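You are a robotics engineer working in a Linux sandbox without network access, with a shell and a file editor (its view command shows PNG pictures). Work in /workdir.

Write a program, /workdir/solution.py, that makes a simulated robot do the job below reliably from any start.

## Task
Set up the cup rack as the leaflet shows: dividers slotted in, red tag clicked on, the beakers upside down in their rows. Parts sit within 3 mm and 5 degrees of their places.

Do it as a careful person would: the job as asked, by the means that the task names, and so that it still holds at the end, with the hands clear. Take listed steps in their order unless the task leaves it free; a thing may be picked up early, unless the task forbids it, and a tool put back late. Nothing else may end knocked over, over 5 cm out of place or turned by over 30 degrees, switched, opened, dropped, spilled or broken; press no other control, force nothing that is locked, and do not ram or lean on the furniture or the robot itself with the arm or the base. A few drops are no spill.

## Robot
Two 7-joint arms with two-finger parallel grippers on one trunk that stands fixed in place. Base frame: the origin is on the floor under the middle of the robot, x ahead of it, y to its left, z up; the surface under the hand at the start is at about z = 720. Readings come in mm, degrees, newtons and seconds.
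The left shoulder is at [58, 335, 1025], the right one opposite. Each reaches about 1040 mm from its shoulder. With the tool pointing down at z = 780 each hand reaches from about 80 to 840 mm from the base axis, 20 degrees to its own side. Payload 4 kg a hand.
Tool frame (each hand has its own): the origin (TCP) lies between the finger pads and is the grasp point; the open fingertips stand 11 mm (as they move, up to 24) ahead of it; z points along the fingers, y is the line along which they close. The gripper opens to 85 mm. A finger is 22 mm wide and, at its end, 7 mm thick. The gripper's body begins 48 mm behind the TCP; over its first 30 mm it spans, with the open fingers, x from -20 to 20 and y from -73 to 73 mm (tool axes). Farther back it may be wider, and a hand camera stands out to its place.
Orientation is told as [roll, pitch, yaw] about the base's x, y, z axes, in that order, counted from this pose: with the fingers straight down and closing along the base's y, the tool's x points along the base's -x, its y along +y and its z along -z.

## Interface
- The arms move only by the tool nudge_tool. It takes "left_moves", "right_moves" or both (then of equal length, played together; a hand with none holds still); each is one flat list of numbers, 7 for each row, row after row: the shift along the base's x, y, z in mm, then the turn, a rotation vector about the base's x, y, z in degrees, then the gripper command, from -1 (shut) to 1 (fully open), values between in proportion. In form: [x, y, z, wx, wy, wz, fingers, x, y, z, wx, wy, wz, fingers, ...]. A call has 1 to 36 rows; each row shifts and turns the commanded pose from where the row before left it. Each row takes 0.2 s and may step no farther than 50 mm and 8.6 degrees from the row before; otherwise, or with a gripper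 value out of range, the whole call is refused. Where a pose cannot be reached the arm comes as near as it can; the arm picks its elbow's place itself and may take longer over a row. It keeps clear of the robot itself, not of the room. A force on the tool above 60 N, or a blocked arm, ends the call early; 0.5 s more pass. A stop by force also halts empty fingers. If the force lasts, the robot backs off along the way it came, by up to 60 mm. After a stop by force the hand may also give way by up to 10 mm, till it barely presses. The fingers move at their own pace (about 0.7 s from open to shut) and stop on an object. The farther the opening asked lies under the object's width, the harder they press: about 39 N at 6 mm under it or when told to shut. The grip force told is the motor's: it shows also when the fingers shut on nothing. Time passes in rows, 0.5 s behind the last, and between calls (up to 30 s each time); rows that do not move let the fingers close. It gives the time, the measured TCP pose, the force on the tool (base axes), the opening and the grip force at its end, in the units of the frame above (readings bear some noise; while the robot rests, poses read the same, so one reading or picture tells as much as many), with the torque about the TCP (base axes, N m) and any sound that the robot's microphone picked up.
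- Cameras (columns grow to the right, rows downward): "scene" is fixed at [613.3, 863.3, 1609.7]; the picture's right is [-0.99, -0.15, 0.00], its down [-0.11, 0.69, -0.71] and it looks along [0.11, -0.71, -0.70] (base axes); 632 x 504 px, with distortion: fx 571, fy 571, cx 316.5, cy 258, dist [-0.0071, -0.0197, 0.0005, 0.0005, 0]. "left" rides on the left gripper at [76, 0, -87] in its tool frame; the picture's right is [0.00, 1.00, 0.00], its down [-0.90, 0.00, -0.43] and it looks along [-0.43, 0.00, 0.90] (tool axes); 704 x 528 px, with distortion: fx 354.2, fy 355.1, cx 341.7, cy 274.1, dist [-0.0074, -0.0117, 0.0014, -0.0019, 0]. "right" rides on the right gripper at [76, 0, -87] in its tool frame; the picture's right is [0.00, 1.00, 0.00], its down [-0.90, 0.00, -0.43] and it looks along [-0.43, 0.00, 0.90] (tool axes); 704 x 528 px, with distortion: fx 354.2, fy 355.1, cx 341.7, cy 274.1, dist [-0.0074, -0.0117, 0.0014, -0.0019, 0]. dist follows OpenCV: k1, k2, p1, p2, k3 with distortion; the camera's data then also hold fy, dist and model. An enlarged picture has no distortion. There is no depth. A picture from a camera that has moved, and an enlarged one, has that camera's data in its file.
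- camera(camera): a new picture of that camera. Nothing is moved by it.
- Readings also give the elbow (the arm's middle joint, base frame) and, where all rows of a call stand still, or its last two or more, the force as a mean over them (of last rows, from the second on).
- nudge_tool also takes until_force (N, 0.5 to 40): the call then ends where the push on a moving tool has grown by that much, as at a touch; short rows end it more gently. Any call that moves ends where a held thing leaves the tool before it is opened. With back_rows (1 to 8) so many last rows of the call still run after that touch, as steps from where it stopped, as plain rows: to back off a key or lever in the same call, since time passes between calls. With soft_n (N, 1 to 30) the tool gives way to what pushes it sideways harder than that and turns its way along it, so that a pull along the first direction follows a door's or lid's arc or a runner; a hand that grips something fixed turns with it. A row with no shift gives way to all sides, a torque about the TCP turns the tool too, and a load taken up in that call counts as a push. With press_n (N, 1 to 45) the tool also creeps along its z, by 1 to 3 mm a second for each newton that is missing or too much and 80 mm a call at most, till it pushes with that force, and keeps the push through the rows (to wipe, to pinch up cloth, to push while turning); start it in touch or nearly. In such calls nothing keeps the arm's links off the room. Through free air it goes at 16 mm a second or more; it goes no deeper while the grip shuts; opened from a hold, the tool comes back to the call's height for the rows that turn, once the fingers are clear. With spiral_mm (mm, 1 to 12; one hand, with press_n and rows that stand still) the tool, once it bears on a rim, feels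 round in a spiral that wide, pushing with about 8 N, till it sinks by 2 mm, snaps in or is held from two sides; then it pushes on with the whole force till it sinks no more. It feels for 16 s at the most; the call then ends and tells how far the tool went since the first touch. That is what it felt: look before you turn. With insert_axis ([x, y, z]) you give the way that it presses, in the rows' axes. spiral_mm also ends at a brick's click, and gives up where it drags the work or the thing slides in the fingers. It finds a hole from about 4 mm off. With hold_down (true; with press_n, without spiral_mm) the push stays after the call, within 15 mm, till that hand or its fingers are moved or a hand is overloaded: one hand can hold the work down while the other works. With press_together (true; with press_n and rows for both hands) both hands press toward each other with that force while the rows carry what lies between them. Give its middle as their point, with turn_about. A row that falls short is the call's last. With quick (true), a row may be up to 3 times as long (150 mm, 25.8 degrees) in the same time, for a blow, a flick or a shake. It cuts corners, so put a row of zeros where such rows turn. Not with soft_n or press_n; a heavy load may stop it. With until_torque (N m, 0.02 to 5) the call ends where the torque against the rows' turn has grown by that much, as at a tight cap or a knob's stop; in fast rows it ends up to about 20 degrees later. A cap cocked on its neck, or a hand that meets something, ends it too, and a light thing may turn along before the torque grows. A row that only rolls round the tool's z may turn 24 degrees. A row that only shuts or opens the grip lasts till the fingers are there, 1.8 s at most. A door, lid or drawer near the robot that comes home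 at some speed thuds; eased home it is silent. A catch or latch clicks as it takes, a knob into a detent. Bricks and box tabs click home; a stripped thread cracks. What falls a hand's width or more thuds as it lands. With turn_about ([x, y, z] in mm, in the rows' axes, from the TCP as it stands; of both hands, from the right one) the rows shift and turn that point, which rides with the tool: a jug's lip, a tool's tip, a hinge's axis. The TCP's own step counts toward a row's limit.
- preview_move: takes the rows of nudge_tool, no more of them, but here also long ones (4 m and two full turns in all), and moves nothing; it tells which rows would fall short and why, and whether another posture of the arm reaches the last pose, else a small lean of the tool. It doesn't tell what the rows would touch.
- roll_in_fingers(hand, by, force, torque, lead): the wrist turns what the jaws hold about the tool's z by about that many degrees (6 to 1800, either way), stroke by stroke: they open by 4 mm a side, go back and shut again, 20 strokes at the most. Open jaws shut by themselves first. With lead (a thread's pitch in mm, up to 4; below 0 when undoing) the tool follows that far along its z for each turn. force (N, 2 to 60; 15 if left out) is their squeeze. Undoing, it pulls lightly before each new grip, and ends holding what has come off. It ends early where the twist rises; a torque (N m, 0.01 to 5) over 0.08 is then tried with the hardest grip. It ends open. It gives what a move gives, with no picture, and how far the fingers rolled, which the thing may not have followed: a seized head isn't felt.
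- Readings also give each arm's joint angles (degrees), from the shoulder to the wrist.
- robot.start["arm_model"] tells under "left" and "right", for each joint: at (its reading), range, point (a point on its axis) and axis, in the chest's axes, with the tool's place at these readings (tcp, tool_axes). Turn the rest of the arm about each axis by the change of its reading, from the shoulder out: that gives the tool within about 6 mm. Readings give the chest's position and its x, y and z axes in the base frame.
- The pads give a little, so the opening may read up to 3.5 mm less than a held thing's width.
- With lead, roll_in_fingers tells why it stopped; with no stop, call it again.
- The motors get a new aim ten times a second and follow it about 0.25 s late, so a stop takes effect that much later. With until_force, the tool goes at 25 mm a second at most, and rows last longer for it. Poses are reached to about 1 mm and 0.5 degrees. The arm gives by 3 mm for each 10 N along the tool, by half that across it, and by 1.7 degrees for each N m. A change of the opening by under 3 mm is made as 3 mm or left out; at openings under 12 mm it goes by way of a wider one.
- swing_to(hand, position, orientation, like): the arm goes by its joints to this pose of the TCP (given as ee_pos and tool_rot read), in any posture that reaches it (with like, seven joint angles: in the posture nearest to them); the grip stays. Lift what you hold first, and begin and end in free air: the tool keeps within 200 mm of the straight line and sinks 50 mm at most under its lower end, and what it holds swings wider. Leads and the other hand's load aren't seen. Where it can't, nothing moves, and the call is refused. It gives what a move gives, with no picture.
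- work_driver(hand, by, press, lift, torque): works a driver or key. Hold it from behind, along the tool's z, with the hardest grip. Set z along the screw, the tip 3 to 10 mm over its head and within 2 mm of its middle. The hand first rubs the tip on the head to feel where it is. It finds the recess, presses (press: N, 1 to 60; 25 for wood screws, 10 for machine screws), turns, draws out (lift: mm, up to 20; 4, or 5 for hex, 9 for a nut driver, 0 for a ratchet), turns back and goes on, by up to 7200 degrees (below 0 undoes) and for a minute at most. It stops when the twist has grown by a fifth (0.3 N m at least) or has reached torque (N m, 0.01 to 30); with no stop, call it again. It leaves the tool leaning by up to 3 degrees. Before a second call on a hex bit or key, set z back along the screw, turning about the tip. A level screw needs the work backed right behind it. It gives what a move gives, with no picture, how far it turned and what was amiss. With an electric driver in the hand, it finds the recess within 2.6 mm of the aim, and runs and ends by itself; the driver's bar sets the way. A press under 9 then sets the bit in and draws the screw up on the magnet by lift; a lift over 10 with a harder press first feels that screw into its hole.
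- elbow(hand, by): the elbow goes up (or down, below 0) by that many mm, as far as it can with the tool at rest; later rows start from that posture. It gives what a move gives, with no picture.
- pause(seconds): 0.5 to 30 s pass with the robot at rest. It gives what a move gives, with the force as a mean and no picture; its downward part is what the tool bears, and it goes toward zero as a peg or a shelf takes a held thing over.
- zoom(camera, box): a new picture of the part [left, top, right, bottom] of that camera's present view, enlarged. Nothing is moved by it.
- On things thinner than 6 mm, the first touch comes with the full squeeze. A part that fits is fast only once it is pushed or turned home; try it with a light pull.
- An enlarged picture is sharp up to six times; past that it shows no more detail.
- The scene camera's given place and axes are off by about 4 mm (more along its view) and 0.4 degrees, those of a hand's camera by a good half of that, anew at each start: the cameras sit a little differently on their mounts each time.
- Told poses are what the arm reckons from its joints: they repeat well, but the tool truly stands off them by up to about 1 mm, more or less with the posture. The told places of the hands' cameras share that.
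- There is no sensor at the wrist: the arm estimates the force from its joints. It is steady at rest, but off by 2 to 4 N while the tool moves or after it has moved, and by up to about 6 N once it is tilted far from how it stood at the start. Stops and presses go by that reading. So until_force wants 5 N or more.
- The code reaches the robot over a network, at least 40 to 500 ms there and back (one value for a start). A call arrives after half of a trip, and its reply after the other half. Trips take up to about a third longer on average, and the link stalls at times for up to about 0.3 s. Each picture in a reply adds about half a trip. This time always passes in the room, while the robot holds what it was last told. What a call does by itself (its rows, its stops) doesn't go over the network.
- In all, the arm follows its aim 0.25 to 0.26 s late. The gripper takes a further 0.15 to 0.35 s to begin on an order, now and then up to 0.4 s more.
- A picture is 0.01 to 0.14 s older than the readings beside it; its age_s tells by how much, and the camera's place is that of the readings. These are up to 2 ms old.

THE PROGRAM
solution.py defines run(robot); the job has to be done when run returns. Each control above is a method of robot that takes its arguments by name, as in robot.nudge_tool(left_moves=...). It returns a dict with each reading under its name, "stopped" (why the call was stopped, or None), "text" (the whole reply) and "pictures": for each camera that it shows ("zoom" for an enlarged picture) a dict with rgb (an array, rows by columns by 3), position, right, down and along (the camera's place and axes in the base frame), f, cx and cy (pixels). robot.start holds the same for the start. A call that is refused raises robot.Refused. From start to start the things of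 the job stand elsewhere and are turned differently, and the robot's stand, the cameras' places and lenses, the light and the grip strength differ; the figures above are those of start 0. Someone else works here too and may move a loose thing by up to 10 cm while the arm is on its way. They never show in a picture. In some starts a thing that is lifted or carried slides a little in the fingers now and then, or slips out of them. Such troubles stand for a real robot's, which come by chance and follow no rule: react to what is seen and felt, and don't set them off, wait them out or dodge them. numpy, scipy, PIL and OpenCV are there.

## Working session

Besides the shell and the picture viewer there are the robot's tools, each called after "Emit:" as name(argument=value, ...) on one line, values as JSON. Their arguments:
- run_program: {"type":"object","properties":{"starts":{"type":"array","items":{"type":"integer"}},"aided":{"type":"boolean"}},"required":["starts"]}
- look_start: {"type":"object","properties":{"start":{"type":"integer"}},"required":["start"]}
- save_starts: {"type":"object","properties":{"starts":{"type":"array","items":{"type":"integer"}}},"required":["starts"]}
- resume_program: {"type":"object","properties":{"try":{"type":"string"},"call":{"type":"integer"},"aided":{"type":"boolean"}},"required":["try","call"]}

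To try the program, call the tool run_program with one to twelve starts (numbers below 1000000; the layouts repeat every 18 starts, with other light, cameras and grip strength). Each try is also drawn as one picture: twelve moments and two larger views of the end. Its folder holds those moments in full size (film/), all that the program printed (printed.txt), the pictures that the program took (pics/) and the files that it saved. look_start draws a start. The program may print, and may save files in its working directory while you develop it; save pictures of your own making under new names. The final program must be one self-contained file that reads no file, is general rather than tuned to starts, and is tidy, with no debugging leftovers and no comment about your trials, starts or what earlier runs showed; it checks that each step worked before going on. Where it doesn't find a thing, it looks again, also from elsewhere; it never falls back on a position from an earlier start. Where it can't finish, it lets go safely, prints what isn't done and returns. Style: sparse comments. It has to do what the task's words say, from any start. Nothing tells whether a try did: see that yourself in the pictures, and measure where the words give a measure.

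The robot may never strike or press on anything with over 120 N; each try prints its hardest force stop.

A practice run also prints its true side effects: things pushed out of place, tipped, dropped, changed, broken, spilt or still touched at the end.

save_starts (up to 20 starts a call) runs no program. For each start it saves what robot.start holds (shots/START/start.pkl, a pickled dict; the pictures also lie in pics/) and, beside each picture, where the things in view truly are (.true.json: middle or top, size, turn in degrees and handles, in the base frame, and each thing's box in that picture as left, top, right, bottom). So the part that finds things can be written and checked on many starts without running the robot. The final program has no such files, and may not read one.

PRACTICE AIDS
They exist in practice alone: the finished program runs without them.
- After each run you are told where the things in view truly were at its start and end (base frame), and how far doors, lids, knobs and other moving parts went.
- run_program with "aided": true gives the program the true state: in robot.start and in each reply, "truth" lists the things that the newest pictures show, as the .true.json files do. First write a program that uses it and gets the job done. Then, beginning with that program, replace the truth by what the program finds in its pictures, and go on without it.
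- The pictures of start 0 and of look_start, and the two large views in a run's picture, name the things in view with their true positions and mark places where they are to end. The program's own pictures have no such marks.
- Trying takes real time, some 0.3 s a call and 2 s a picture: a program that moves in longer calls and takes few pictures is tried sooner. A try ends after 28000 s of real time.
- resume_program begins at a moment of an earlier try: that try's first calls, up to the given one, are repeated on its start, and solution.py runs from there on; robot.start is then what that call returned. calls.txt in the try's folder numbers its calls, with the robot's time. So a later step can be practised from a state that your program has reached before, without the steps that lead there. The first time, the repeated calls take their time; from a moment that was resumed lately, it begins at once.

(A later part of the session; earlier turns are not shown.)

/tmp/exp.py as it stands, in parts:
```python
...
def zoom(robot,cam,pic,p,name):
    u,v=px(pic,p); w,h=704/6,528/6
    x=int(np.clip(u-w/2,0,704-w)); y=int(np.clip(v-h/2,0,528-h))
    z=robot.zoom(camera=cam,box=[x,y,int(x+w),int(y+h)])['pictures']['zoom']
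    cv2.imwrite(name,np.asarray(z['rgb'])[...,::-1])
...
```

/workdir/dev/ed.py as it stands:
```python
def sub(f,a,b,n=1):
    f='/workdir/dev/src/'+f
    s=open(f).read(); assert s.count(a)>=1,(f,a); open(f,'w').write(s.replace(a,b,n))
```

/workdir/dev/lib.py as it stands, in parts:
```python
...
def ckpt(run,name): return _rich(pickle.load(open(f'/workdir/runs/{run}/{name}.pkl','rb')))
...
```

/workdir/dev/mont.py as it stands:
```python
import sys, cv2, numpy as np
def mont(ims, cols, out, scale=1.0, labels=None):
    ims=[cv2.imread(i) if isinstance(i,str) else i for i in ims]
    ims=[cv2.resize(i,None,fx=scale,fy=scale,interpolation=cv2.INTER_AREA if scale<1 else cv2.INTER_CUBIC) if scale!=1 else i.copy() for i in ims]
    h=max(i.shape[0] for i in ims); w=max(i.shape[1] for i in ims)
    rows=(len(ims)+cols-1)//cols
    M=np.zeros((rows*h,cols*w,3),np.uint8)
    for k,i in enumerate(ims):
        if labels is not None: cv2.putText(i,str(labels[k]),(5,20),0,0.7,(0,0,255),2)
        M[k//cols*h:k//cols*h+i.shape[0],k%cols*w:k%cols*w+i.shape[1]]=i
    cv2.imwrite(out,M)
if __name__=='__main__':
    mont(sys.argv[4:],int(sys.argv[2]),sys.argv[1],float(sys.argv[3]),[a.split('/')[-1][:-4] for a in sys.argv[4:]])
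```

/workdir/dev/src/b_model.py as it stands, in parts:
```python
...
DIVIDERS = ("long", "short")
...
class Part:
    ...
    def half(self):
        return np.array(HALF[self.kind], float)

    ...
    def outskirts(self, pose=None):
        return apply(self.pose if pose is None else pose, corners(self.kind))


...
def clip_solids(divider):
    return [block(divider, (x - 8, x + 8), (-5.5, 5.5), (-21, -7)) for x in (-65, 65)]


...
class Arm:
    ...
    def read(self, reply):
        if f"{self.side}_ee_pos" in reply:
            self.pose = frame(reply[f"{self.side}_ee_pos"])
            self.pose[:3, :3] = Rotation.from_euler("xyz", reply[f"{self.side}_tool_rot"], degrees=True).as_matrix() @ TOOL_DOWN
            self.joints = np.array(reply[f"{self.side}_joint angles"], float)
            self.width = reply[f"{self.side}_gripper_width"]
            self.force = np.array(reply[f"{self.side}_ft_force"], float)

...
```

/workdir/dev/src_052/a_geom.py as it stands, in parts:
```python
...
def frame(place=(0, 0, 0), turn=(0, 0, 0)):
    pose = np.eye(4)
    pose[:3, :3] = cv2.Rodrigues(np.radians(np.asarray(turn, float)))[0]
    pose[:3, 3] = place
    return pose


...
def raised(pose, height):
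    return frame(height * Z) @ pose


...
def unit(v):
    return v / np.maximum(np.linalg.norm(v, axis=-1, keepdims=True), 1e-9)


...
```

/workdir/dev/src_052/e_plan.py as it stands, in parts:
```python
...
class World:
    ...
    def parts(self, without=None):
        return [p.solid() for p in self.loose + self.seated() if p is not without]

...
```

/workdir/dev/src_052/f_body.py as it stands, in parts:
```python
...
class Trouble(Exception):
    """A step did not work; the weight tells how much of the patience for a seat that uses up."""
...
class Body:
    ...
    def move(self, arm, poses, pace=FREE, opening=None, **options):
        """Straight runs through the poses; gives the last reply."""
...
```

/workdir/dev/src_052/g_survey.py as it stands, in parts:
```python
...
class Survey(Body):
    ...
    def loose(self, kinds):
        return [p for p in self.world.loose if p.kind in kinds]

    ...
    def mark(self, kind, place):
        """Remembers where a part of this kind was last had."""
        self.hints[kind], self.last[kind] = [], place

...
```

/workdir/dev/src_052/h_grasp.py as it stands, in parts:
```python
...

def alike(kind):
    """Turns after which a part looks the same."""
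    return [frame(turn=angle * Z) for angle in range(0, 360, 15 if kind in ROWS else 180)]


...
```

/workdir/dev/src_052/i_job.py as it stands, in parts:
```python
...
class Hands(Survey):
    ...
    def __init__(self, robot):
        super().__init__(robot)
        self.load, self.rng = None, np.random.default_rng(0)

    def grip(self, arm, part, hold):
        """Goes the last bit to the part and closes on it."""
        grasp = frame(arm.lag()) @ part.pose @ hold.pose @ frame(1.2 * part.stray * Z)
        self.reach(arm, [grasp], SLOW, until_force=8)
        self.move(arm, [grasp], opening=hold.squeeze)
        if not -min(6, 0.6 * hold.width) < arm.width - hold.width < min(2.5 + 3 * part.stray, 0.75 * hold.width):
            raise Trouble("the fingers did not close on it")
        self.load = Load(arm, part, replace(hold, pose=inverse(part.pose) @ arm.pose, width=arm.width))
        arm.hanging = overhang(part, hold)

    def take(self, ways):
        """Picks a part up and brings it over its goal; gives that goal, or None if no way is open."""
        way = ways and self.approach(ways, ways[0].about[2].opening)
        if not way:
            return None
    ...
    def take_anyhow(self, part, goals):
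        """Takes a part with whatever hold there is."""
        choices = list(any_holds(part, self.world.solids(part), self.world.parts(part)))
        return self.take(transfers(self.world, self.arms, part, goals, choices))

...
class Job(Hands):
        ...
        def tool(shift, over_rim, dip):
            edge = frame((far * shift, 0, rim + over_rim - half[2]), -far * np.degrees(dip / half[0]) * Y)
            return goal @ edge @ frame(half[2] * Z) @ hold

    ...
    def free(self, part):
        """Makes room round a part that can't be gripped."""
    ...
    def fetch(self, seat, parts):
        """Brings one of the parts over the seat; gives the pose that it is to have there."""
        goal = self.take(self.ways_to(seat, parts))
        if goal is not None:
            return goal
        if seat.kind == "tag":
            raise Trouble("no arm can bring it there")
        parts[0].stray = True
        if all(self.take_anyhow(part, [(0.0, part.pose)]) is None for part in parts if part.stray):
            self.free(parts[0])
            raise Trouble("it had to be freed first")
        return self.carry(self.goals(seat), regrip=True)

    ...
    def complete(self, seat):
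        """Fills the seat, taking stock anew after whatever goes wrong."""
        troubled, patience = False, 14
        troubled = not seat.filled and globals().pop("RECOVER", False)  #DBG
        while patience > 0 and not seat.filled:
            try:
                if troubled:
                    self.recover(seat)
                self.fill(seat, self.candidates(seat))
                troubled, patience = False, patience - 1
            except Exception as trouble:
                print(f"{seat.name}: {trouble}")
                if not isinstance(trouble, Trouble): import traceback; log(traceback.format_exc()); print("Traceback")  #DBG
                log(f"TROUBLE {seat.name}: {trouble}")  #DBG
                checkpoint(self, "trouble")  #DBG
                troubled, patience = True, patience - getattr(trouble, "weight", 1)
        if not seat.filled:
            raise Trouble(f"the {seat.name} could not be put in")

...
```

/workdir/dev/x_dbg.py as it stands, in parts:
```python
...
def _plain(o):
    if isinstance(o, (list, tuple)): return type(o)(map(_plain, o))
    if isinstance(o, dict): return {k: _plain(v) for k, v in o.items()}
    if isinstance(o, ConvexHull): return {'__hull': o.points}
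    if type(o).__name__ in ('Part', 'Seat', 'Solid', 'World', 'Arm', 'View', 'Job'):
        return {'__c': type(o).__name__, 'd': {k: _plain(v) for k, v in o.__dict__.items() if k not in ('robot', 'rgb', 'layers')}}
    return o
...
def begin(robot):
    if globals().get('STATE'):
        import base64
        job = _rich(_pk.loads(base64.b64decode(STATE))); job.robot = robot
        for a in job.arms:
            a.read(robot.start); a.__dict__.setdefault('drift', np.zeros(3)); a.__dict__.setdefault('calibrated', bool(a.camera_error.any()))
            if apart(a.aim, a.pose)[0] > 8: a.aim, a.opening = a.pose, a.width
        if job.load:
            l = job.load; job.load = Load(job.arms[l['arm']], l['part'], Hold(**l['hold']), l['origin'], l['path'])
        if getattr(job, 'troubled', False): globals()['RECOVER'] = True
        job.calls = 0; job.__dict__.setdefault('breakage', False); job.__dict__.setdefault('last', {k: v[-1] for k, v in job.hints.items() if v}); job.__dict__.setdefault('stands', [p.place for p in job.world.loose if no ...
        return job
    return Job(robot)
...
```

```bash
cd /workdir && ls runs/053_start1000/*.pkl; grep -n "take long\|CHECKPOINT" runs/053_start1000/log.txt | cut -c1-200; cat dev/src/e_plan.py | sed -n 1,120p; cat dev/src/a_geom.py | sed -n 40,140p
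```

```text
runs/053_start1000/state_010.pkl
runs/053_start1000/state_032.pkl
runs/053_start1000/state_054.pkl
15:CHECKPOINT 10
18:take long right cost 11.8 [729.05, 232.1, 746.84] ypr [-0.74, -0.0, 0.0] -> [731.23, 230.77, 746.89] ypr [-0.76, -0.0, 0.0] share 1.00 hold [-48.55, 0.0, 22.38] ypr [0.0, -35.0, 180.0] 3
44:CHECKPOINT 32
47:take long left cost 6.9 [729.4, 270.02, 746.75] ypr [-0.76, -0.0, 0.0] -> [728.93, 268.89, 746.75] ypr [-0.57, -0.0, 0.0] share 1.00 hold [-17.32, 0.0, 21.1] ypr [0.0, -45.0, 180.0] 3
73:CHECKPOINT 54


# ---------------------------------------------------------------- planning

HIGH = TABLE + 100
REACH = 728.0
ELBOW_ROOM = 45.0


def circles(middles, radii):
    return (np.asarray(middles)[:, None, :2] + np.reshape(radii, (-1, 1, 1)) * ring(12)[:, :2]).reshape(-1, 2)


class World:
    """What is known of the things on the table, and the room that the arms may use."""

    def __init__(self, arms):
        self.rack, self.trays, self.clips = None, {}, []
        self.loose, self.seats, self.tried = [], list(seats()), []
        self.room = ConvexHull(np.vstack([circles(a.now[0], BEAD_RADII - 15) for a in arms]))
        self.admit([a.shoulder for a in arms])

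    def admit(self, places):
        """Walls aren't seen, so the arms keep to where they stood and to the things' surroundings."""
        self.room = ConvexHull(np.vstack([self.room.points[self.room.vertices], circles(places, 125)]))

    def outside(self, points):
        return (points[..., :2] @ self.room.equations[:, :2].T + self.room.equations[:, 2]).max(-1)

    def seated(self):
        return [Part(s.kind, self.rack @ s.pose) for s in self.seats if s.filled]

    def landmarks(self):
        """In the rack's frame, the rings of the beakers that still stand where they were measured."""
        standing = [p.place for p in self.loose + self.seated()]
        rings = [(ring_edges(s.kind), s.seen) for s in self.seats if s.seen is not None and close_to(apply(self.rack, s.seen), standing, 6)]
        return [replace(edges, points=edges.points + place, weight=0.5) for edges, place in rings]

    def parts(self, without=None):
        return [p.solid() for p in self.loose + self.seated() if p is not without]

    def solids(self, without=None):
        solids = [block(np.eye(4), (-2000, 2000), (-2000, 2000), (0, TABLE))] + self.clips + self.parts(without)
        solids += [s for tray in self.trays.values() for s in tray_solids(tray)]
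        return solids + ([] if self.rack is None else rack_solids(self.rack))

    def floors(self):
        return [tray_solids(tray)[-1] for tray in self.trays.values()] + rack_solids(self.rack)[-1:]

    def afield(self, place):
        """How far the place is from the rack and the trays."""
        return clearance(np.r_[place[:2], TABLE + 3], self.floors())

    def settled(self, part):
        """A part as it was seen, put level and onto the ground where it nearly lies so."""
        if part.kind == "tag" and part.pose[2, 1] < 0:
            part = replace(part, pose=part.pose @ frame(turn=180 * Z))
        axis = abs(part.pose[2, :3]).argmax()
        up = part.pose[:3, axis] * np.sign(part.pose[2, axis])
        ground = part.place[2] - depths(part.place, -Z[None], self.solids())[0]
        level = placed_at(frame(turn=np.degrees(np.cross(up, Z))) @ part.pose, part.place)
        drop = part.place[2] - part.half[axis] - ground
        if abs(part.outskirts(level) - part.outskirts()).max() < 2.7 and -9 < drop < 4:
            regular = axis == 1 if part.kind == "tag" else level[2, 2] > 0.9
            return Part(part.kind, raised(level, -drop), not regular)
        return replace(part, pose=raised(part.pose, max(0.0, ground - part.outskirts()[:, 2].min()) * (ground < TABLE + 10)))


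@functools.cache
def hand_skin(opening):
    return np.vstack([s.skin(4 if s.half[0] < 16 else 6) for s in hand_solids(np.eye(4), opening)])


def hand_gap(pose, opening, solids):
    points = apply(pose, hand_skin(round(opening)))
    points = points[points[:, 2] < HIGH + 20]
    near = [s for s in solids if len(points) and s.distance(points[::17]).min() < 25]
    return clearance(points, near).min() if near else 20.0


def lifted(pose, hanging=0.0):
    """The pose, raised till the hand and what hangs from it can pass over everything."""
    box = grid((-40, 102), (-75, 75), (-180, -82))
    lowest = apply(pose, np.vstack([box, grid((-12, 12), (-56, 56), [25])]))[:, 2].min()
    return raised(pose, max(0.0, HIGH + hanging - lowest))


@dataclass(eq=False)
class Way:
    """Poses for an arm to pass; planning adds how it gets to the first and the space that it sweeps."""
    arm: Arm
    poses: list
    cost: float = 0.0
    about: object = None
    lead: list = None
    posture: np.ndarray = None
    beads: np.ndarray = None


def in_reach(arm, poses, stretch=0.0):
    poses = np.asarray(poses)
    span = np.linalg.norm(poses[:, :3, 3] - WRIST * poses[:, :3, 2] - arm.shoulder, axis=1)
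    return span.max() < REACH + stretch and span.min() > 280


def clear_of(arm, pose, hanging):
    """The lifted pose, drawn in where the arm would be stretched."""
    pose = lifted(pose, hanging)
    wrist = apply(pose, -WRIST * Z) - arm.shoulder
    spare = np.sqrt(max((REACH - 6) ** 2 - wrist[2] ** 2, 0)) - np.linalg.norm(wrist[:2])
    return frame(min(spare, 0) * unit(wrist * [1, 1, 0])) @ pose


def relaxed(arm, place):
    """An easy pose near the place, with the wrist unwound."""
    away = (np.asarray(place) - arm.shoulder) * [1, 1, 0]
    spot = arm.shoulder + unit(away) * np.clip(np.linalg.norm(away), 420, 640)
    return tool_pose((*spot[:2], np.clip(place[2], HIGH + 80, 1000)), heading(away), 15)




def inverse(pose):
    return np.linalg.inv(pose)


def raised(pose, height):
    return frame(height * Z) @ pose


def placed_at(pose, place):
    return frame(np.asarray(place) - pose[:3, 3]) @ pose


def pivoted(pose, point, turn):
    return frame(point, turn) @ frame(-np.asarray(point)) @ pose


def unit(v):
    return v / np.maximum(np.linalg.norm(v, axis=-1, keepdims=True), 1e-9)


def heading(v):
    return np.degrees(np.arctan2(v[1], v[0]))


def step_between(a, b):
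    """Shift and rotation vector, in the base axes, that lead from pose a to pose b."""
    turn = Rotation.from_matrix(b[..., :3, :3] @ np.swapaxes(a[..., :3, :3], -1, -2))
    return b[..., :3, 3] - a[..., :3, 3], turn.as_rotvec(degrees=True)


def apart(a, b):
    return tuple(np.linalg.norm(v) for v in step_between(a, b))


def close_to(place, others, within):
    """Whether, seen from above, the place is that close to one of the others."""
    return any(np.linalg.norm((place - other)[:2]) < within for other in others)


def grid(*ranges):
    return np.stack(np.meshgrid(*ranges, indexing="ij"), -1).reshape(-1, len(ranges))


@dataclass(eq=False)
class Solid:
    """A box, or with a taper the cone inside it."""
    pose: np.ndarray
    half: np.ndarray
    taper: float = 0.0

    def distance(self, points):
        p = local(self.pose, points)
        if self.taper:
            radius = self.half[0] - self.taper * np.clip(p[..., 2] + self.half[2], 0, 2 * self.half[2])
            d = np.stack([np.hypot(p[..., 0], p[..., 1]) - radius, abs(p[..., 2]) - self.half[2]], -1)
        else:
            d = abs(p) - self.half
        return np.linalg.norm(np.maximum(d, 0), axis=-1) + np.minimum(d.max(-1), 0)

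    def entry(self, eye, rays, margin=0.0):
        """How far along each ray it begins, a cone counted as a cylinder; infinite where it is missed."""
        start, half, way = local(self.pose, eye), self.half + margin, rays @ self.pose[:3, :3] + 1e-9
        a, b = (-half - start) / way, (half - start) / way
        enter, leave = np.minimum(a, b).max(-1), np.maximum(a, b).min(-1)
        if self.taper:
            speed = (way[..., :2] ** 2).sum(-1)
            nearest = -(way[..., :2] @ start[:2]) / speed
            chord = np.sqrt(np.maximum(nearest ** 2 + (half[0] ** 2 - start[:2] @ start[:2]) / speed, 0))
            enter, leave = np.maximum(enter, nearest - chord), np.minimum(leave, nearest + chord)
        return np.where((enter < leave) & (leave > 0), enter, np.inf)

    def skin(self, spacing):
        p = grid(*[np.linspace(-h, h, int(np.ceil(2 * h / spacing)) + 1) for h in self.half])
        p = p[(abs(p) > self.half - 1e-6).any(1)]
        if self.taper:
            radius = self.half[0] - self.taper * (p[:, 2:] + self.half[2])
            p[:, :2] *= np.minimum(1, radius / np.maximum(np.hypot(p[:, :1], p[:, 1:2]), 1e-6))
        return apply(self.pose, p)


def block(pose, xs, ys, zs):
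    ends = np.array([xs, ys, zs], float)
    return Solid(pose @ frame(ends.mean(1)), abs(ends[:, 1] - ends[:, 0]) / 2)


def clearance(points, solids):
    return np.min([s.distance(points) for s in solids], axis=0)


def depths(eye, rays, solids, margin=0.0):
    return functools.reduce(np.minimum, (s.entry(eye, rays, margin) for s in solids), np.full(len(rays), np.inf))


def hidden(eye, points, solids, margin=0.0):
    return depths(eye, points - eye, solids, margin) < 0.995
```

```bash
cd /workdir && cat > /tmp/mk.py <<'EOF'
exec(open('/workdir/dev/lib.py').read())
job=ckpt('053_start1000','state_032')
p=[p for p in job.world.loose if p.kind=='long'][0]
job.world.loose.remove(p); job.world.clips+=clip_solids(p.pose); job.mark('long',p.place*[1,1,0]+735*Z)
job.troubled=True
d=_plain(job); d['d']['load']=None
pickle.dump(d,open('/workdir/dev/s1000.pkl','wb'))
EOF
python3 /tmp/mk.py; sed -i 's/troubled, patience = False, 14/troubled, patience = False, 14\n        patience = globals().get("PATIENCE", patience)  #DBG/' dev/src/i_job.py; python3 dev/build.py dev/s1000.pkl 'UNTIL="front long divider"' 'PATIENCE=3'
```

```text
2563 lines
```

Emit:
resume_program(try="052_start1000", call=45, aided=true)

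```text
start 1000: the program ran to its end; ended at 310 s after 62 calls; force stops 0; side effects: none; picture: runs/054_start1000/film.png
truly, at the start (base frame, mm): cup rack middle [717.0, -116.0, 747.0], turned -90.0 degrees; long divider middle [731.0, 269.0, 747.0], turned 179.0 degrees; long divider middle [731.0, 231.0, 747.0], turned 179.0 degrees; short divider middle [766.0, 190.0, 747.0], turned 179.0 degrees; short divider middle [766.0, 150.0, 747.0], turned 179.0 degrees; short divider middle [765.0, 110.0, 747.0], turned 179.0 degrees; espresso beaker middle [617.0, -406.0, 763.0], turned 0.0 degrees; espresso beaker middle [617.0, -332.0, 763.0], turned 0.0 degrees; espresso beaker middle [763.0, -480.0, 763.0], turned 0.0 degrees; espresso beaker middle [617.0, -480.0, 763.0], turned 0.0 degrees; espresso beaker middle [836.0, -406.0, 763.0], turned 0.0 degrees; espresso beaker middle [836.0, -332.0, 763.0], turned 0.0 degrees; espresso beaker middle [763.0, -406.0, 763.0], turned 0.0 degrees; espresso beaker middle [763.0, -332.0, 763.0], turned 0.0 degrees; espresso beaker middle [690.0, -406.0, 763.0], turned 0.0 degrees; espresso beaker middle [690.0, -332.0, 763.0], turned 0.0 degrees
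truly, at the end (base frame, mm): cup rack middle [718.0, -116.0, 747.0], turned -90.0 degrees; long divider middle [734.0, 244.0, 738.0], turned 179.0 degrees; long divider middle [761.0, -117.0, 749.0], turned -90.0 degrees; short divider middle [766.0, 191.0, 747.0], turned 179.0 degrees; short divider middle [766.0, 151.0, 747.0], turned 179.0 degrees; short divider middle [765.0, 111.0, 747.0], turned 179.0 degrees; espresso beaker middle [617.0, -406.0, 763.0], turned 0.0 degrees; espresso beaker middle [617.0, -332.0, 763.0], turned 0.0 degrees; espresso beaker middle [763.0, -480.0, 763.0], turned 0.0 degrees; espresso beaker middle [617.0, -480.0, 763.0], turned 0.0 degrees; espresso beaker middle [836.0, -406.0, 763.0], turned 0.0 degrees; espresso beaker middle [836.0, -332.0, 763.0], turned 0.0 degrees; espresso beaker middle [763.0, -406.0, 763.0], turned 0.0 degrees; espresso beaker middle [763.0, -332.0, 763.0], turned 0.0 degrees; espresso beaker middle [690.0, -406.0, 763.0], turned 0.0 degrees; espresso beaker middle [690.0, -332.0, 763.0], turned 0.0 degrees
front long divider: the fingers did not close on it
front long divider: the fingers did not close on it
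front long divider: the fingers did not close on it
stopped: the front long divider could not be put in
Traceback
not done: front long divider, right short divider, middle short divider, left short divider, red tag, brown beaker 1, brown beaker 2, brown beaker 3, brown beaker 4, green beaker 1, green beaker 2, green beaker 3, green beaker 4, white beaker 1, white beaker 2, white beaker 3, white beaker 4
```

```bash
cd /workdir && cut -c1-230 runs/054_start1000/log.txt | head -120; ls runs/054_start1000/film runs/054_start1000/*.pkl
```

```text
CHECKPOINT 0
  #1 112.7 move right 11 rows to [ 677.4 -131.8 1036.1] off [-0.1  0.2  0.7] 0.23 w 85.3 F [-1.1  0.4 -1.6] q [14. 38. -8. 56.  6. 72. -3.]   
  rack [727.25, -115.79, 718.61] ypr [-90.08, -0.06, 0.04] share 0.83
  #3 118.5 move left 9 rows to [ 711.6  225.5 1024.7] off [ 1.3 -0.  -0.6] 0.36 w 85.3 F [-0.2  0.  -2.7] q [  14.   43.   22.   51.  155.  -78. -134.]   
  divider shares [np.float64(0.95), np.float64(0.96), np.float64(0.95)]
noted [('short', 765, 111, 747), ('short', 765, 151, 747), ('short', 766, 191, 747)]
  divider shares [np.float64(0.87)]
noted []
  #5 125.2 move right 8 rows to [583.2 161.2 906.1] off [-0.1 -1.6  1.8] 0.16 w 85.3 F [-0.6 -1.  -2. ] q [ 41.  42.  -5.  85.  16.  18. -16.]   
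  study long [733.09, 241.81, 744.86] ypr [-0.03, 2.85, 61.94] votes [1.26, 1.6] [171.  145.4] eye [ 591.9  167.9 1017.8]
  #7 131.9 move right 7 rows to [724.6 -30.2 909.4] off [-2.1 -0.6  1.2] 0.41 w 85.3 F [-0.7  0.6 -1.6] q [ -6.  52. -41.  79.  15.  23.  19.]   
  study long [735.11, 244.12, 736.93] ypr [-0.88, 0.02, 61.78] votes [0.93, 0.99] [125.9  90.4] eye [ 733.6  -34.9 1020.5]
     [733.37, 244.0, 737.45] ypr [-0.66, 0.23, 59.85] ['0.98 5.0', '0.98 -1.8']
  #9 138.9 move left 5 rows to [761.5 287.6 915.4] off [ 1.6 -0.1 -1. ] 0.29 w 85.3 F [-1.1  0.7 -1. ] q [  18.   48.   33.   68.  145.  -52. -154.]   
  study long [733.17, 244.08, 736.92] ypr [-0.71, 0.11, 62.7] votes [1.14, 1.19] [154.4 108.3] eye [ 796.1  282.6 1018. ]
     [732.39, 244.04, 737.24] ypr [-0.67, 0.21, 59.81] ['0.98 12.0', '0.98 -3.7']
found long [732.39, 244.04, 737.24] ypr [-0.67, 0.21, 59.81] stray mouth 89.44894120617954
  #11 153.5 move left 7 rows to [634.2 245.2 847.7] off [ 0.9 -0.3 -1.5] 0.35 w 51.2 F [ 1.  -2.6 -1.2] q [  26.   36.   22.  109.  130.  -10. -143.]   
  #12 157.8 move right 12 rows to [ 486.1 -488.3  980. ] off [-1.5 -1.4  0.2] 0.00 w 85.3 F [ 0.5  0.  -0.7] q [-28.  17. -10. 100.   4.  53.  -3.]   
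take long left cost 21.2 [732.39, 244.04, 737.24] ypr [-0.67, 0.21, 59.81] -> [731.28, 244.44, 737.12] ypr [-0.66, 0.21, 59.81] share 0.97 hold [-98.21, 10.93, 6.36] ypr [26.72, -14.66, 116.69] 37.810640519572146
  #14 160.0 move left 3 rows to [633.1 245.6 780.1] off [ 0.9 -1.8 -1.4] 0.41 w 51.2 F [ 0.2  1.1 -1.5] q [  13.   44.    2.  111.  134.    6. -144.]   
  #15 162.3 move left 7 rows to [633.1 246.9 749.1] off [ 1.  -0.6  0.2] 0.41 w 51.2 F [ 0.1  0.8 -0.4] q [   8.   48.   -4.  111.  136.   11. -144.] {'until_force': 8}  
  #16 165.4 move left 1 rows to [633.1 246.9 749.1] off [1.2 0.5 2.8] 0.29 w 26.0 F [0.1 0.7 0.1] q [   8.   47.   -4.  111.  136.   11. -143.]  stopped in row 1 (left hand): the held thing left the tool; the commanded pose is now
TROUBLE front long divider: the fingers did not close on it
CHECKPOINT 16
  #17 167.0 move left 1 rows to [634.3 247.4 751.9] off [-0.2 -0.2 -0.1] 0.00 w 35.9 F [-0.1 -0.1 -0.7] q [   8.   47.   -4.  111.  136.   11. -143.]   
  #18 168.9 move left 5 rows to [634.3 247.4 847.7] off [0.1 0.  0.3] 0.10 w 35.9 F [ 0.2  0.9 -2.8] q [  25.   36.   21.  110.  133.   -9. -145.]   
  #19 172.9 move right 11 rows to [ 678.  -132.  1035.3] off [-1.6 -1.7  2. ] 0.24 w 85.3 F [-0.1 -0.8 -2.6] q [  9.  39. -19.  56.  14.  72.  -7.]   
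  rack [726.96, -115.84, 718.83] ypr [-90.06, -0.04, -0.04] share 0.85
  #21 178.8 move left 11 rows to [ 711.6  225.5 1024.7] off [-0.1  0.6 -0. ] 0.35 w 84.8 F [ 0.8  1.6 -2.4] q [  16.   43.   27.   51.  152.  -79. -133.]   
  divider shares [np.float64(0.98), np.float64(0.98), np.float64(0.95)]
noted [('short', 765, 151, 747), ('short', 766, 192, 747), ('short', 765, 111, 747)]
  divider shares [np.float64(0.89)]
noted []
  #23 184.5 move left 8 rows to [657.3 312.5 910.4] off [-0.4 -0.2  0.4] 0.31 w 84.8 F [0.9 0.8 1.5] q [  20.   33.   30.   98.  140.  -33. -140.]   
  study long [735.74, 244.5, 737.26] ypr [179.31, 0.41, -73.97] votes [1.71, 2.0] [232.  181.4] eye [ 684.1  308.7 1016.9]
  #25 191.3 move right 8 rows to [727.3 -35.  909.3] off [-0.8 -1.3  0.3] 0.24 w 85.3 F [ 0.5 -0.8 -1.3] q [ -7.  52. -40.  78.  13.  23.  22.]   
  study long [735.33, 245.09, 736.31] ypr [179.16, -0.38, -62.05] votes [1.15, 1.18] [155.2 106.8] eye [ 737.3  -40.3 1019.6]
     [733.34, 244.39, 737.41] ypr [179.3, -0.22, -60.03] ['0.99 9.5', '0.99 -2.4']
  #27 199.9 move right 10 rows to [501.4 115.2 910.8] off [-0.6 -2.   0.5] 0.34 w 85.3 F [-0.3  0.4 -2.2] q [ 47.  33.  -1. 118. -15. -23.  10.]   
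  study long [733.75, 244.37, 736.83] ypr [179.16, -0.06, 118.37] votes [1.06, 1.11] [143.  100.8] eye [ 488.3  101.9 1020.3]
     [733.83, 244.29, 737.38] ypr [179.3, -0.26, -60.02] ['0.99 11.1', '0.99 -3.4']
found long [733.83, 244.29, 737.38] ypr [179.3, -0.26, -60.02] stray mouth 89.44474104449661
  #29 216.1 move left 4 rows to [512.7 334.7 980. ] off [-0.2  0.   0.3] 0.61 w 84.8 F [-0.5  1.3 -0.6] q [  45.   24.   64.  103.  151.  -58. -151.]   
  #30 221.2 move right 16 rows to [ 486.1 -488.3  980. ] off [ 0.   0.2 -1.1] 0.18 w 85.3 F [-0.1 -0.9 -0.6] q [  7.  18.  36. 102. -15.  54.  14.]   
  #31 222.4 move left 1 rows to [512.7 334.7 980. ] off [-0.1  0.2  0.2] 0.54 w 84.8 F [-0.6  1.5 -1.1] q [  45.   24.   64.  103.  151.  -58. -151.]   
  #32 225.3 move left 5 rows to [602.3 245.9 845. ] off [-0.1 -0.2  1.2] 0.44 w 50.8 F [-1.3  0.5 -1.5] q [  35.   51.   51.   82.  139.  -66. -158.]   
  #33 227.3 move right 1 rows to [ 486.1 -488.3  980. ] off [-0.1 -1.4 -1. ] 0.18 w 85.3 F [ 0.1  0.1 -0.8] q [  7.  18.  36. 102. -15.  54.  15.]   
take long left cost 25.0 [733.83, 244.29, 737.38] ypr [179.3, -0.26, -60.02] -> [732.35, 244.15, 737.26] ypr [179.22, -0.26, -60.02] share 0.98 hold [131.59, -9.56, 5.51] ypr [-179.78, -0.13, 119.98] 37.87822001756331
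  #35 229.5 move left 2 rows to [600.8 245.9 778.9] off [0.3 0.3 1.5] 0.22 w 50.8 F [ 0.7  0.9 -1.2] q [  34.   56.   48.   85.  134.  -59. -154.]   
  #36 231.8 move left 7 rows to [600.6 245.7 747.7] off [0.4 0.5 0.5] 0.26 w 50.8 F [ 0.6  1.1 -0.7] q [  34.   59.   46.   86.  132.  -56. -152.] {'until_force': 8}  
  #37 233.5 move left 1 rows to [600.6 245.7 747.7] off [1.4 1.2 2.8] 0.42 w 27.9 F [1.4 2.2 1.6] q [  34.   59.   46.   86.  132.  -56. -153.]   
TROUBLE front long divider: the fingers did not close on it
CHECKPOINT 37
  #38 234.9 move left 1 rows to [600.6 245.7 747.7] off [0.1 0.5 0.9] 0.42 w 38.0 F [ 1.9  0.7 -0.8] q [  34.   59.   46.   86.  132.  -56. -152.]   
  #39 237.6 move left 5 rows to [600.6 245.7 845. ] off [ 0.1  0.3 -0.3] 0.42 w 38.0 F [-1.9  1.4 -2.1] q [  36.   51.   51.   83.  138.  -66. -157.]   
  #40 240.8 move right 11 rows to [ 677.8 -132.  1035.6] off [-0.4  0.  -0.7] 0.61 w 85.3 F [-1.1 -0.7 -1.6] q [ 27.  38.  21.  57. -14.  72.   8.]   
  rack [726.92, -115.77, 718.53] ypr [-90.09, -0.13, -0.01] share 0.87
  #42 245.8 move left 5 rows to [ 699.5  201.6 1024.7] off [0.  0.7 0.5] 0.16 w 85.3 F [ 0.2 -0.9 -1.9] q [  33.   44.   52.   58.  141.  -77. -159.]   
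  divider shares [np.float64(1.0), np.float64(0.96), np.float64(0.96)]
noted [('short', 765, 191, 747), ('short', 765, 151, 747), ('short', 764, 111, 747)]
  divider shares [np.float64(0.86)]
noted []
  #44 252.9 move right 15 rows to [514.2 123.2 907.9] off [ 0.2 -1.5  0.1] 0.43 w 85.3 F [-1.4  0.4 -1.6] q [ 46.  35.  -2. 115. -17. -23.  12.]   
  study long [730.67, 240.8, 742.61] ypr [-0.69, 0.63, 62.41] votes [0.98, 1.28] [133. 116.] eye [ 500.9  111.2 1016.9]
  #46 258.3 move left 3 rows to [762.4 247.  917.5] off [-0.4  0.4 -1.2] 0.20 w 85.3 F [ 0.2  0.9 -2.5] q [  28.   53.   50.   63.  133.  -62. -153.]   
  study long [733.74, 244.82, 735.84] ypr [179.37, -0.27, -63.52] votes [1.26, 1.3] [170.2 118.5] eye [ 800.8  241.1 1020. ]
     [733.4, 244.36, 735.45] ypr [179.29, -0.09, -60.34] ['0.97 7.6', '0.97 -2.8']
  #48 266.6 move right 9 rows to [725.  -37.  909.3] off [ 0.3 -1.4 -0. ] 0.15 w 85.3 F [-0.7 -0.9 -1.9] q [ -7.  52. -40.  79.  12.  23.  23.]   
  study long [733.54, 244.25, 736.78] ypr [179.52, -0.57, -61.45] votes [1.03, 1.06] [139.7  96.7] eye [ 735.3  -42.8 1019. ]
     [733.64, 244.03, 737.13] ypr [179.33, -0.28, -60.03] ['0.98 9.7', '0.98 -3.3']
found long [733.64, 244.03, 737.23] ypr [179.33, -0.28, -60.03] stray mouth 89.48965498666284
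  #50 285.2 move left 7 rows to [512.7 334.7 980. ] off [ 1.  -0.1  0.3] 0.41 w 85.3 F [ 0.4  1.1 -1.1] q [  45.   25.   65.  102.  150.  -59. -150.]   
  #51 289.4 move right 12 rows to [ 486.1 -488.3  980. ] off [ 0.8 -0.7  0.2] 0.10 w 85.3 F [ 0.6 -0.5 -2.4] q [-25.  17.  -5. 100.   2.  53.  -2.]   
  #52 290.7 move left 1 rows to [512.7 334.7 980. ] off [ 1.2 -0.1  0.3] 0.41 w 85.3 F [-0.1  2.2 -1.6] q [  45.   25.   65.  102.  150.  -59. -150.]   
  #53 293.9 move left 5 rows to [602.1 245.6 845. ] off [ 0.5 -0.3 -0.1] 0.34 w 51.2 F [ 0.8  0.  -2.3] q [  36.   51.   52.   82.  138.  -66. -157.]   
  #54 295.9 move right 1 rows to [ 486.1 -488.3  980. ] off [ 0.7 -0.8  0.2] 0.15 w 85.3 F [ 0.5  0.1 -1.9] q [-25.  17.  -5. 100.   2.  53.  -2.]   
take long left cost 28.0 [733.64, 244.03, 737.23] ypr [179.33, -0.28, -60.03] -> [732.12, 243.97, 737.13] ypr [179.22, -0.28, -60.03] share 0.98 hold [131.6, -9.56, 5.51] ypr [-179.76, -0.14, 119.97] 37.884035708993125
  #56 298.0 move left 2 rows to [600.6 245.7 778.8] off [-0.2  0.9  0.5] 0.34 w 51.2 F [-1.6  1.7 -1.7] q [  35.   57.   49.   86.  133.  -59. -154.]   
  #57 300.3 move left 7 rows to [600.7 245.1 747.6] off [-0.   0.4 -0.1] 0.34 w 51.2 F [ 0.9  1.7 -3.5] q [  34.   60.   47.   86.  131.  -56. -152.] {'until_force': 8}  
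  #58 302.0 move left 1 rows to [600.7 245.1 747.6] off [0.7 1.4 2.2] 0.50 w 28.3 F [ 0.5  2.1 -0.6] q [  34.   59.   47.   86.  131.  -56. -152.]   
TROUBLE front long divider: the fingers did not close on it
CHECKPOINT 58
Traceback (most recent call last):
  File "solution.py", line 2459, in run
    job.assemble()
    ~~~~~~~~~~~~^^
  File "solution.py", line 2434, in assemble
    self.complete(seat)
    ~~~~~~~~~~~~~^^^^^^
  File "solution.py", line 2428, in complete
    raise Trouble(f"the {seat.name} could not be put in")
<run_path>.Trouble: the front long divider could not be put in

  #59 303.5 move left 1 rows to [600.7 245.1 747.6] off [0.2 0.7 1. ] 0.52 w 38.4 F [ 1.5  3.  -0.2] q [  34.   59.   47.   86.  131.  -56. -152.]   
  #60 306.2 move left 5 rows to [600.7 245.1 845. ] off [ 0.1  0.1 -0.5] 0.47 w 38.4 F [ 1.7 -0.5 -2.3] q [  36.   51.   52.   83.  138.  -66. -157.]   
  #61 309.0 move left 5 rows to [512.7 334.7 980. ] off [-0.4 -0.2 -0.3] 0.28 w 38.4 F [-1.2  0.  -2.5] q [  45.   25.   66.  102.  150.  -60. -150.]   
  #62 310.2 move right 1 rows to [ 486.1 -488.3  980. ] off [ 0.4 -0.8  0.3] 0.15 w 85.3 F [ 0.1 -1.2 -1. ] q [-25.  17.  -5. 100.   2.  53.  -2.]   
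runs/054_start1000/state_000.pkl
runs/054_start1000/trouble_016.pkl
runs/054_start1000/trouble_037.pkl
runs/054_start1000/trouble_058.pkl

runs/054_start1000/film:
00_0s.png
01_17s.png
02_39s.png
03_61s.png
04_86s.png
05_105s.png
06_119s.png
07_139s.png
08_173s.png
09_216s.png
10_258s.png
11_310s.png
```

```bash
cd /workdir && sed -n '1,3p;78,86p' runs/054_start1000/calls.txt; cat > solution.py <<'EOF'
def run(robot):
    def say(r):
        print([r[k] for k in ("left_ee_pos","left_gripper_width","left_ft_force","left_grip_force","stopped")])
    robot.zoom(camera="left", box=[150,150,550,450])
    for w in (38,28,18,0):
        say(robot.nudge_tool(left_moves=[0,0,0,0,0,0,2*w/85-1]))
        robot.zoom(camera="left", box=[150,150,550,450])
    say(robot.nudge_tool(left_moves=[0,0,10,0,0,0,-1]*5))
    robot.zoom(camera="left", box=[150,150,550,450])
    robot.camera(camera="left")
EOF
```

```text
1 1.1 s camera
2 6.4 s nudge_tool
3 6.8 s camera
78 227.3 s nudge_tool
79 227.7 s camera
80 229.5 s nudge_tool
81 231.8 s nudge_tool
82 233.5 s nudge_tool
83 234.9 s nudge_tool
84 237.6 s nudge_tool
85 240.8 s nudge_tool
86 241.2 s camera
```

Emit:
resume_program(try="054_start1000", call=81, aided=true)

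```text
start 1000: the program ran to its end; ended at 245 s after 12 calls; force stops 0; side effects: rack long0 is still touched; picture: runs/055_start1000/film.png
truly, at the start (base frame, mm): cup rack middle [717.0, -116.0, 747.0], turned -90.0 degrees; long divider middle [731.0, 269.0, 747.0], turned 179.0 degrees; long divider middle [731.0, 231.0, 747.0], turned 179.0 degrees; short divider middle [766.0, 190.0, 747.0], turned 179.0 degrees; short divider middle [766.0, 150.0, 747.0], turned 179.0 degrees; short divider middle [765.0, 110.0, 747.0], turned 179.0 degrees; espresso beaker middle [617.0, -406.0, 763.0], turned 0.0 degrees; espresso beaker middle [617.0, -332.0, 763.0], turned 0.0 degrees; espresso beaker middle [763.0, -480.0, 763.0], turned 0.0 degrees; espresso beaker middle [617.0, -480.0, 763.0], turned 0.0 degrees; espresso beaker middle [836.0, -406.0, 763.0], turned 0.0 degrees; espresso beaker middle [836.0, -332.0, 763.0], turned 0.0 degrees; espresso beaker middle [763.0, -406.0, 763.0], turned 0.0 degrees; espresso beaker middle [763.0, -332.0, 763.0], turned 0.0 degrees; espresso beaker middle [690.0, -406.0, 763.0], turned 0.0 degrees; espresso beaker middle [690.0, -332.0, 763.0], turned 0.0 degrees
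truly, at the end (base frame, mm): cup rack middle [718.0, -116.0, 747.0], turned -90.0 degrees; long divider middle [734.0, 244.0, 795.0], turned 179.0 degrees; long divider middle [761.0, -117.0, 749.0], turned -90.0 degrees; short divider middle [766.0, 191.0, 747.0], turned 179.0 degrees; short divider middle [766.0, 151.0, 747.0], turned 179.0 degrees; short divider middle [765.0, 111.0, 747.0], turned 179.0 degrees; espresso beaker middle [617.0, -406.0, 763.0], turned 0.0 degrees; espresso beaker middle [617.0, -332.0, 763.0], turned 0.0 degrees; espresso beaker middle [763.0, -480.0, 763.0], turned 0.0 degrees; espresso beaker middle [617.0, -480.0, 763.0], turned 0.0 degrees; espresso beaker middle [836.0, -406.0, 763.0], turned 0.0 degrees; espresso beaker middle [836.0, -332.0, 763.0], turned 0.0 degrees; espresso beaker middle [763.0, -406.0, 763.0], turned 0.0 degrees; espresso beaker middle [763.0, -332.0, 763.0], turned 0.0 degrees; espresso beaker middle [690.0, -406.0, 763.0], turned 0.0 degrees; espresso beaker middle [690.0, -332.0, 763.0], turned 0.0 degrees
[[601.0, 246.2, 748.8], 38.0, [1.5, 1.7, 0.3], 0.7, None]
[[600.7, 245.8, 749.5], 27.9, [0.5, 0.8, 3.3], 0.1, None]
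[[600.8, 244.9, 750.2], 18.1, [1.1, 0.8, 2.4], 0.0, None]
[[600.2, 246.2, 750.2], 2.7, [0.7, 2.2, 2.8], 37.8, None]
[[600.3, 246.0, 798.0], 2.7, [0.1, 1.9, -2.3], 37.2, None]
```

```bash
cd /workdir && ls runs/055_start1000/pics | tail -16; python3 dev/mont.py /tmp/m.png 4 0.5 $(ls runs/055_start1000/pics/*.png | tail -7)
```

```text
111_zoom.json
111_zoom.png
113_zoom.json
113_zoom.png
115_zoom.json
115_zoom.png
117_zoom.json
117_zoom.png
120_zoom.json
120_zoom.png
122_zoom.json
122_zoom.png
123_left.json
123_left.png
```

View /tmp/m.png

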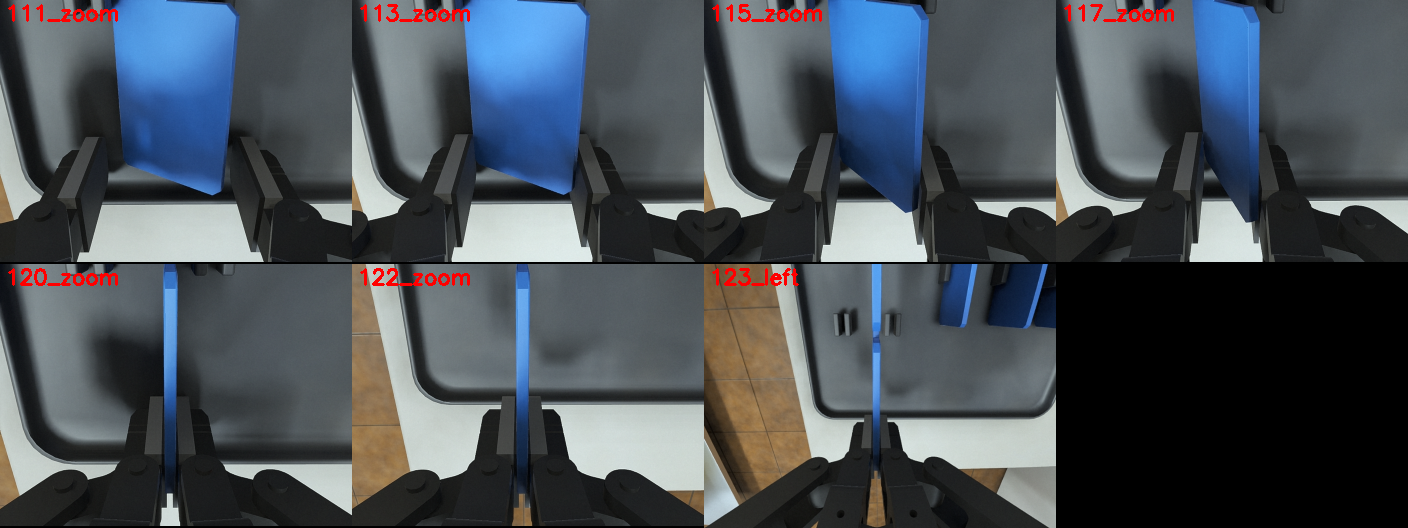

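```bash
cd /workdir && python3 - <<'EOF'
exec(open('dev/ed.py').read())
sub('i_job.py','''        self.move(arm, [grasp], opening=hold.squeeze)
        if not -min(6, 0.6 * hold.width) < arm.width - hold.width < min(2.5 + 3 * part.stray, 0.75 * hold.width):
            raise Trouble("the fingers did not close on it")
''','''        self.move(arm, [grasp], opening=hold.squeeze)
        if part.kind in DIVIDERS and arm.width < hold.width - 4:
            # Pressed at its edges, a leaning divider swivels till the pads have its faces.
            self.move(arm, [arm.aim], opening=0)
            part.pose, hold = swivelled(part, arm.pose), replace(hold, width=2 * part.half[1])
        self.misses += 1
        if not -min(6, 0.6 * hold.width) < arm.width - hold.width < min(2.5 + 3 * part.stray, 0.75 * hold.width):
            raise Trouble("the fingers did not close on it")
        self.misses = 0
''')
sub('i_job.py','''        self.load, self.rng = None, np.random.default_rng(0)
''','''        self.load, self.misses, self.rng = None, 0, np.random.default_rng(0)
''')
sub('i_job.py','''        if all(self.take_anyhow(part, [(0.0, part.pose)]) is None for part in parts if part.stray):
            self.free(parts[0])
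''','''        if self.misses > 2 or all(self.take_anyhow(part, [(0.0, part.pose)]) is None for part in parts if part.stray):
            self.misses = 0
            self.free(parts[0])
''')
sub('h_grasp.py','''def alike(kind):
''','''def swivelled(divider, tool):
    """A divider's pose once it has turned between the fingers till its faces lie on the pads."""
    y = tool[:3, 1] * np.copysign(1, tool[:3, 1] @ divider.pose[:3, 1])
    z = unit(np.cross(divider.pose[:3, 0], y))
    pose = frame(divider.place + (tool[:3, 3] - divider.place) @ y * y)
    pose[:3, :3] = np.c_[np.cross(y, z), y, z]
    return raised(pose, divider.outskirts()[:, 2].min() - divider.outskirts(pose)[:, 2].min())


def alike(kind):
''')
sub('../x_dbg.py',"job.calls = 0;","job.calls = 0; job.misses = 0;")
EOF
cat dev/x_drop.py; python3 dev/build.py dev/s1000.pkl 'UNTIL="front long divider"' 'PATIENCE=5'
```

```text
# artificial slips: DROPS maps a seat name to the share of the carry at which the part is let go
_reach, _fill = Hands.reach, Job.fill
def fill(self, seat, parts):
    self.seat_name = seat.name
    return _fill(self, seat, parts)
def reach(self, arm, poses, pace=FREE, opening=None, **options):
    name = getattr(self, 'seat_name', None)
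    if self.load and self.load.path and poses[0] is self.load.path[0] and name in DROPS:
        poses = self.load.path
        share = DROPS.pop(name)
        if share is None: share = np.random.default_rng(int(abs(self.robot.start['left_ee_pos'][0]) * 10) + self.calls).uniform(0, 3)
        k = min(int(share), 2)
        stop = between(([arm.aim] + poses)[k], poses[k], share - k)
        _reach(self, arm, poses[:k] + [stop], pace)
        log('DROP', name, share, show(self.load.pose))
        squeeze = arm.opening
        self.move(arm, [arm.aim], opening=arm.width + 12)
        self.move(arm, [arm.aim], opening=squeeze)
        raise Trouble('artificial drop')
    return _reach(self, arm, poses, pace, opening, **options)
Hands.reach, Job.fill = reach, fill
2579 lines
```

Emit:
resume_program(try="052_start1000", call=45, aided=true)

```text
start 1000: the program ran to its end; ended at 336 s after 72 calls; force stops 0; side effects: none; picture: runs/056_start1000/film.png
truly, at the start (base frame, mm): cup rack middle [717.0, -116.0, 747.0], turned -90.0 degrees; long divider middle [731.0, 269.0, 747.0], turned 179.0 degrees; long divider middle [731.0, 231.0, 747.0], turned 179.0 degrees; short divider middle [766.0, 190.0, 747.0], turned 179.0 degrees; short divider middle [766.0, 150.0, 747.0], turned 179.0 degrees; short divider middle [765.0, 110.0, 747.0], turned 179.0 degrees; espresso beaker middle [617.0, -406.0, 763.0], turned 0.0 degrees; espresso beaker middle [617.0, -332.0, 763.0], turned 0.0 degrees; espresso beaker middle [763.0, -480.0, 763.0], turned 0.0 degrees; espresso beaker middle [617.0, -480.0, 763.0], turned 0.0 degrees; espresso beaker middle [836.0, -406.0, 763.0], turned 0.0 degrees; espresso beaker middle [836.0, -332.0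, 763.0], turned 0.0 degrees; espresso beaker middle [763.0, -406.0, 763.0], turned 0.0 degrees; espresso beaker middle [763.0, -332.0, 763.0], turned 0.0 degrees; espresso beaker middle [690.0, -406.0, 763.0], turned 0.0 degrees; espresso beaker middle [690.0, -332.0, 763.0], turned 0.0 degrees
truly, at the end (base frame, mm): cup rack middle [718.0, -116.0, 747.0], turned -90.0 degrees; long divider middle [692.0, -117.0, 749.0], turned 90.0 degrees; long divider middle [761.0, -117.0, 749.0], turned -90.0 degrees; short divider middle [766.0, 190.0, 747.0], turned 179.0 degrees; short divider middle [766.0, 150.0, 747.0], turned 179.0 degrees; short divider middle [765.0, 110.0, 747.0], turned 179.0 degrees; espresso beaker middle [617.0, -406.0, 763.0], turned 0.0 degrees; espresso beaker middle [617.0, -332.0, 763.0], turned 0.0 degrees; espresso beaker middle [763.0, -480.0, 763.0], turned 0.0 degrees; espresso beaker middle [617.0, -480.0, 763.0], turned 0.0 degrees; espresso beaker middle [836.0, -406.0, 763.0], turned 0.0 degrees; espresso beaker middle [836.0, -332.0, 763.0], turned 0.0 degrees; espresso beaker middle [763.0, -406.0, 763.0], turned 0.0 degrees; espresso beaker middle [763.0, -332.0, 763.0], turned 0.0 degrees; espresso beaker middle [690.0, -406.0, 763.0], turned 0.0 degrees; espresso beaker middle [690.0, -332.0, 763.0], turned 0.0 degrees
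front long divider: the left hand did not arrive (stopped in row 3 (left hand): the held thing left the tool; the commanded pose is now the measured one)
not done: right short divider, middle short divider, left short divider, red tag, brown beaker 1, brown beaker 2, brown beaker 3, brown beaker 4, green beaker 1, green beaker 2, green beaker 3, green beaker 4, white beaker 1, white beaker 2, white beaker 3, white beaker 4
```

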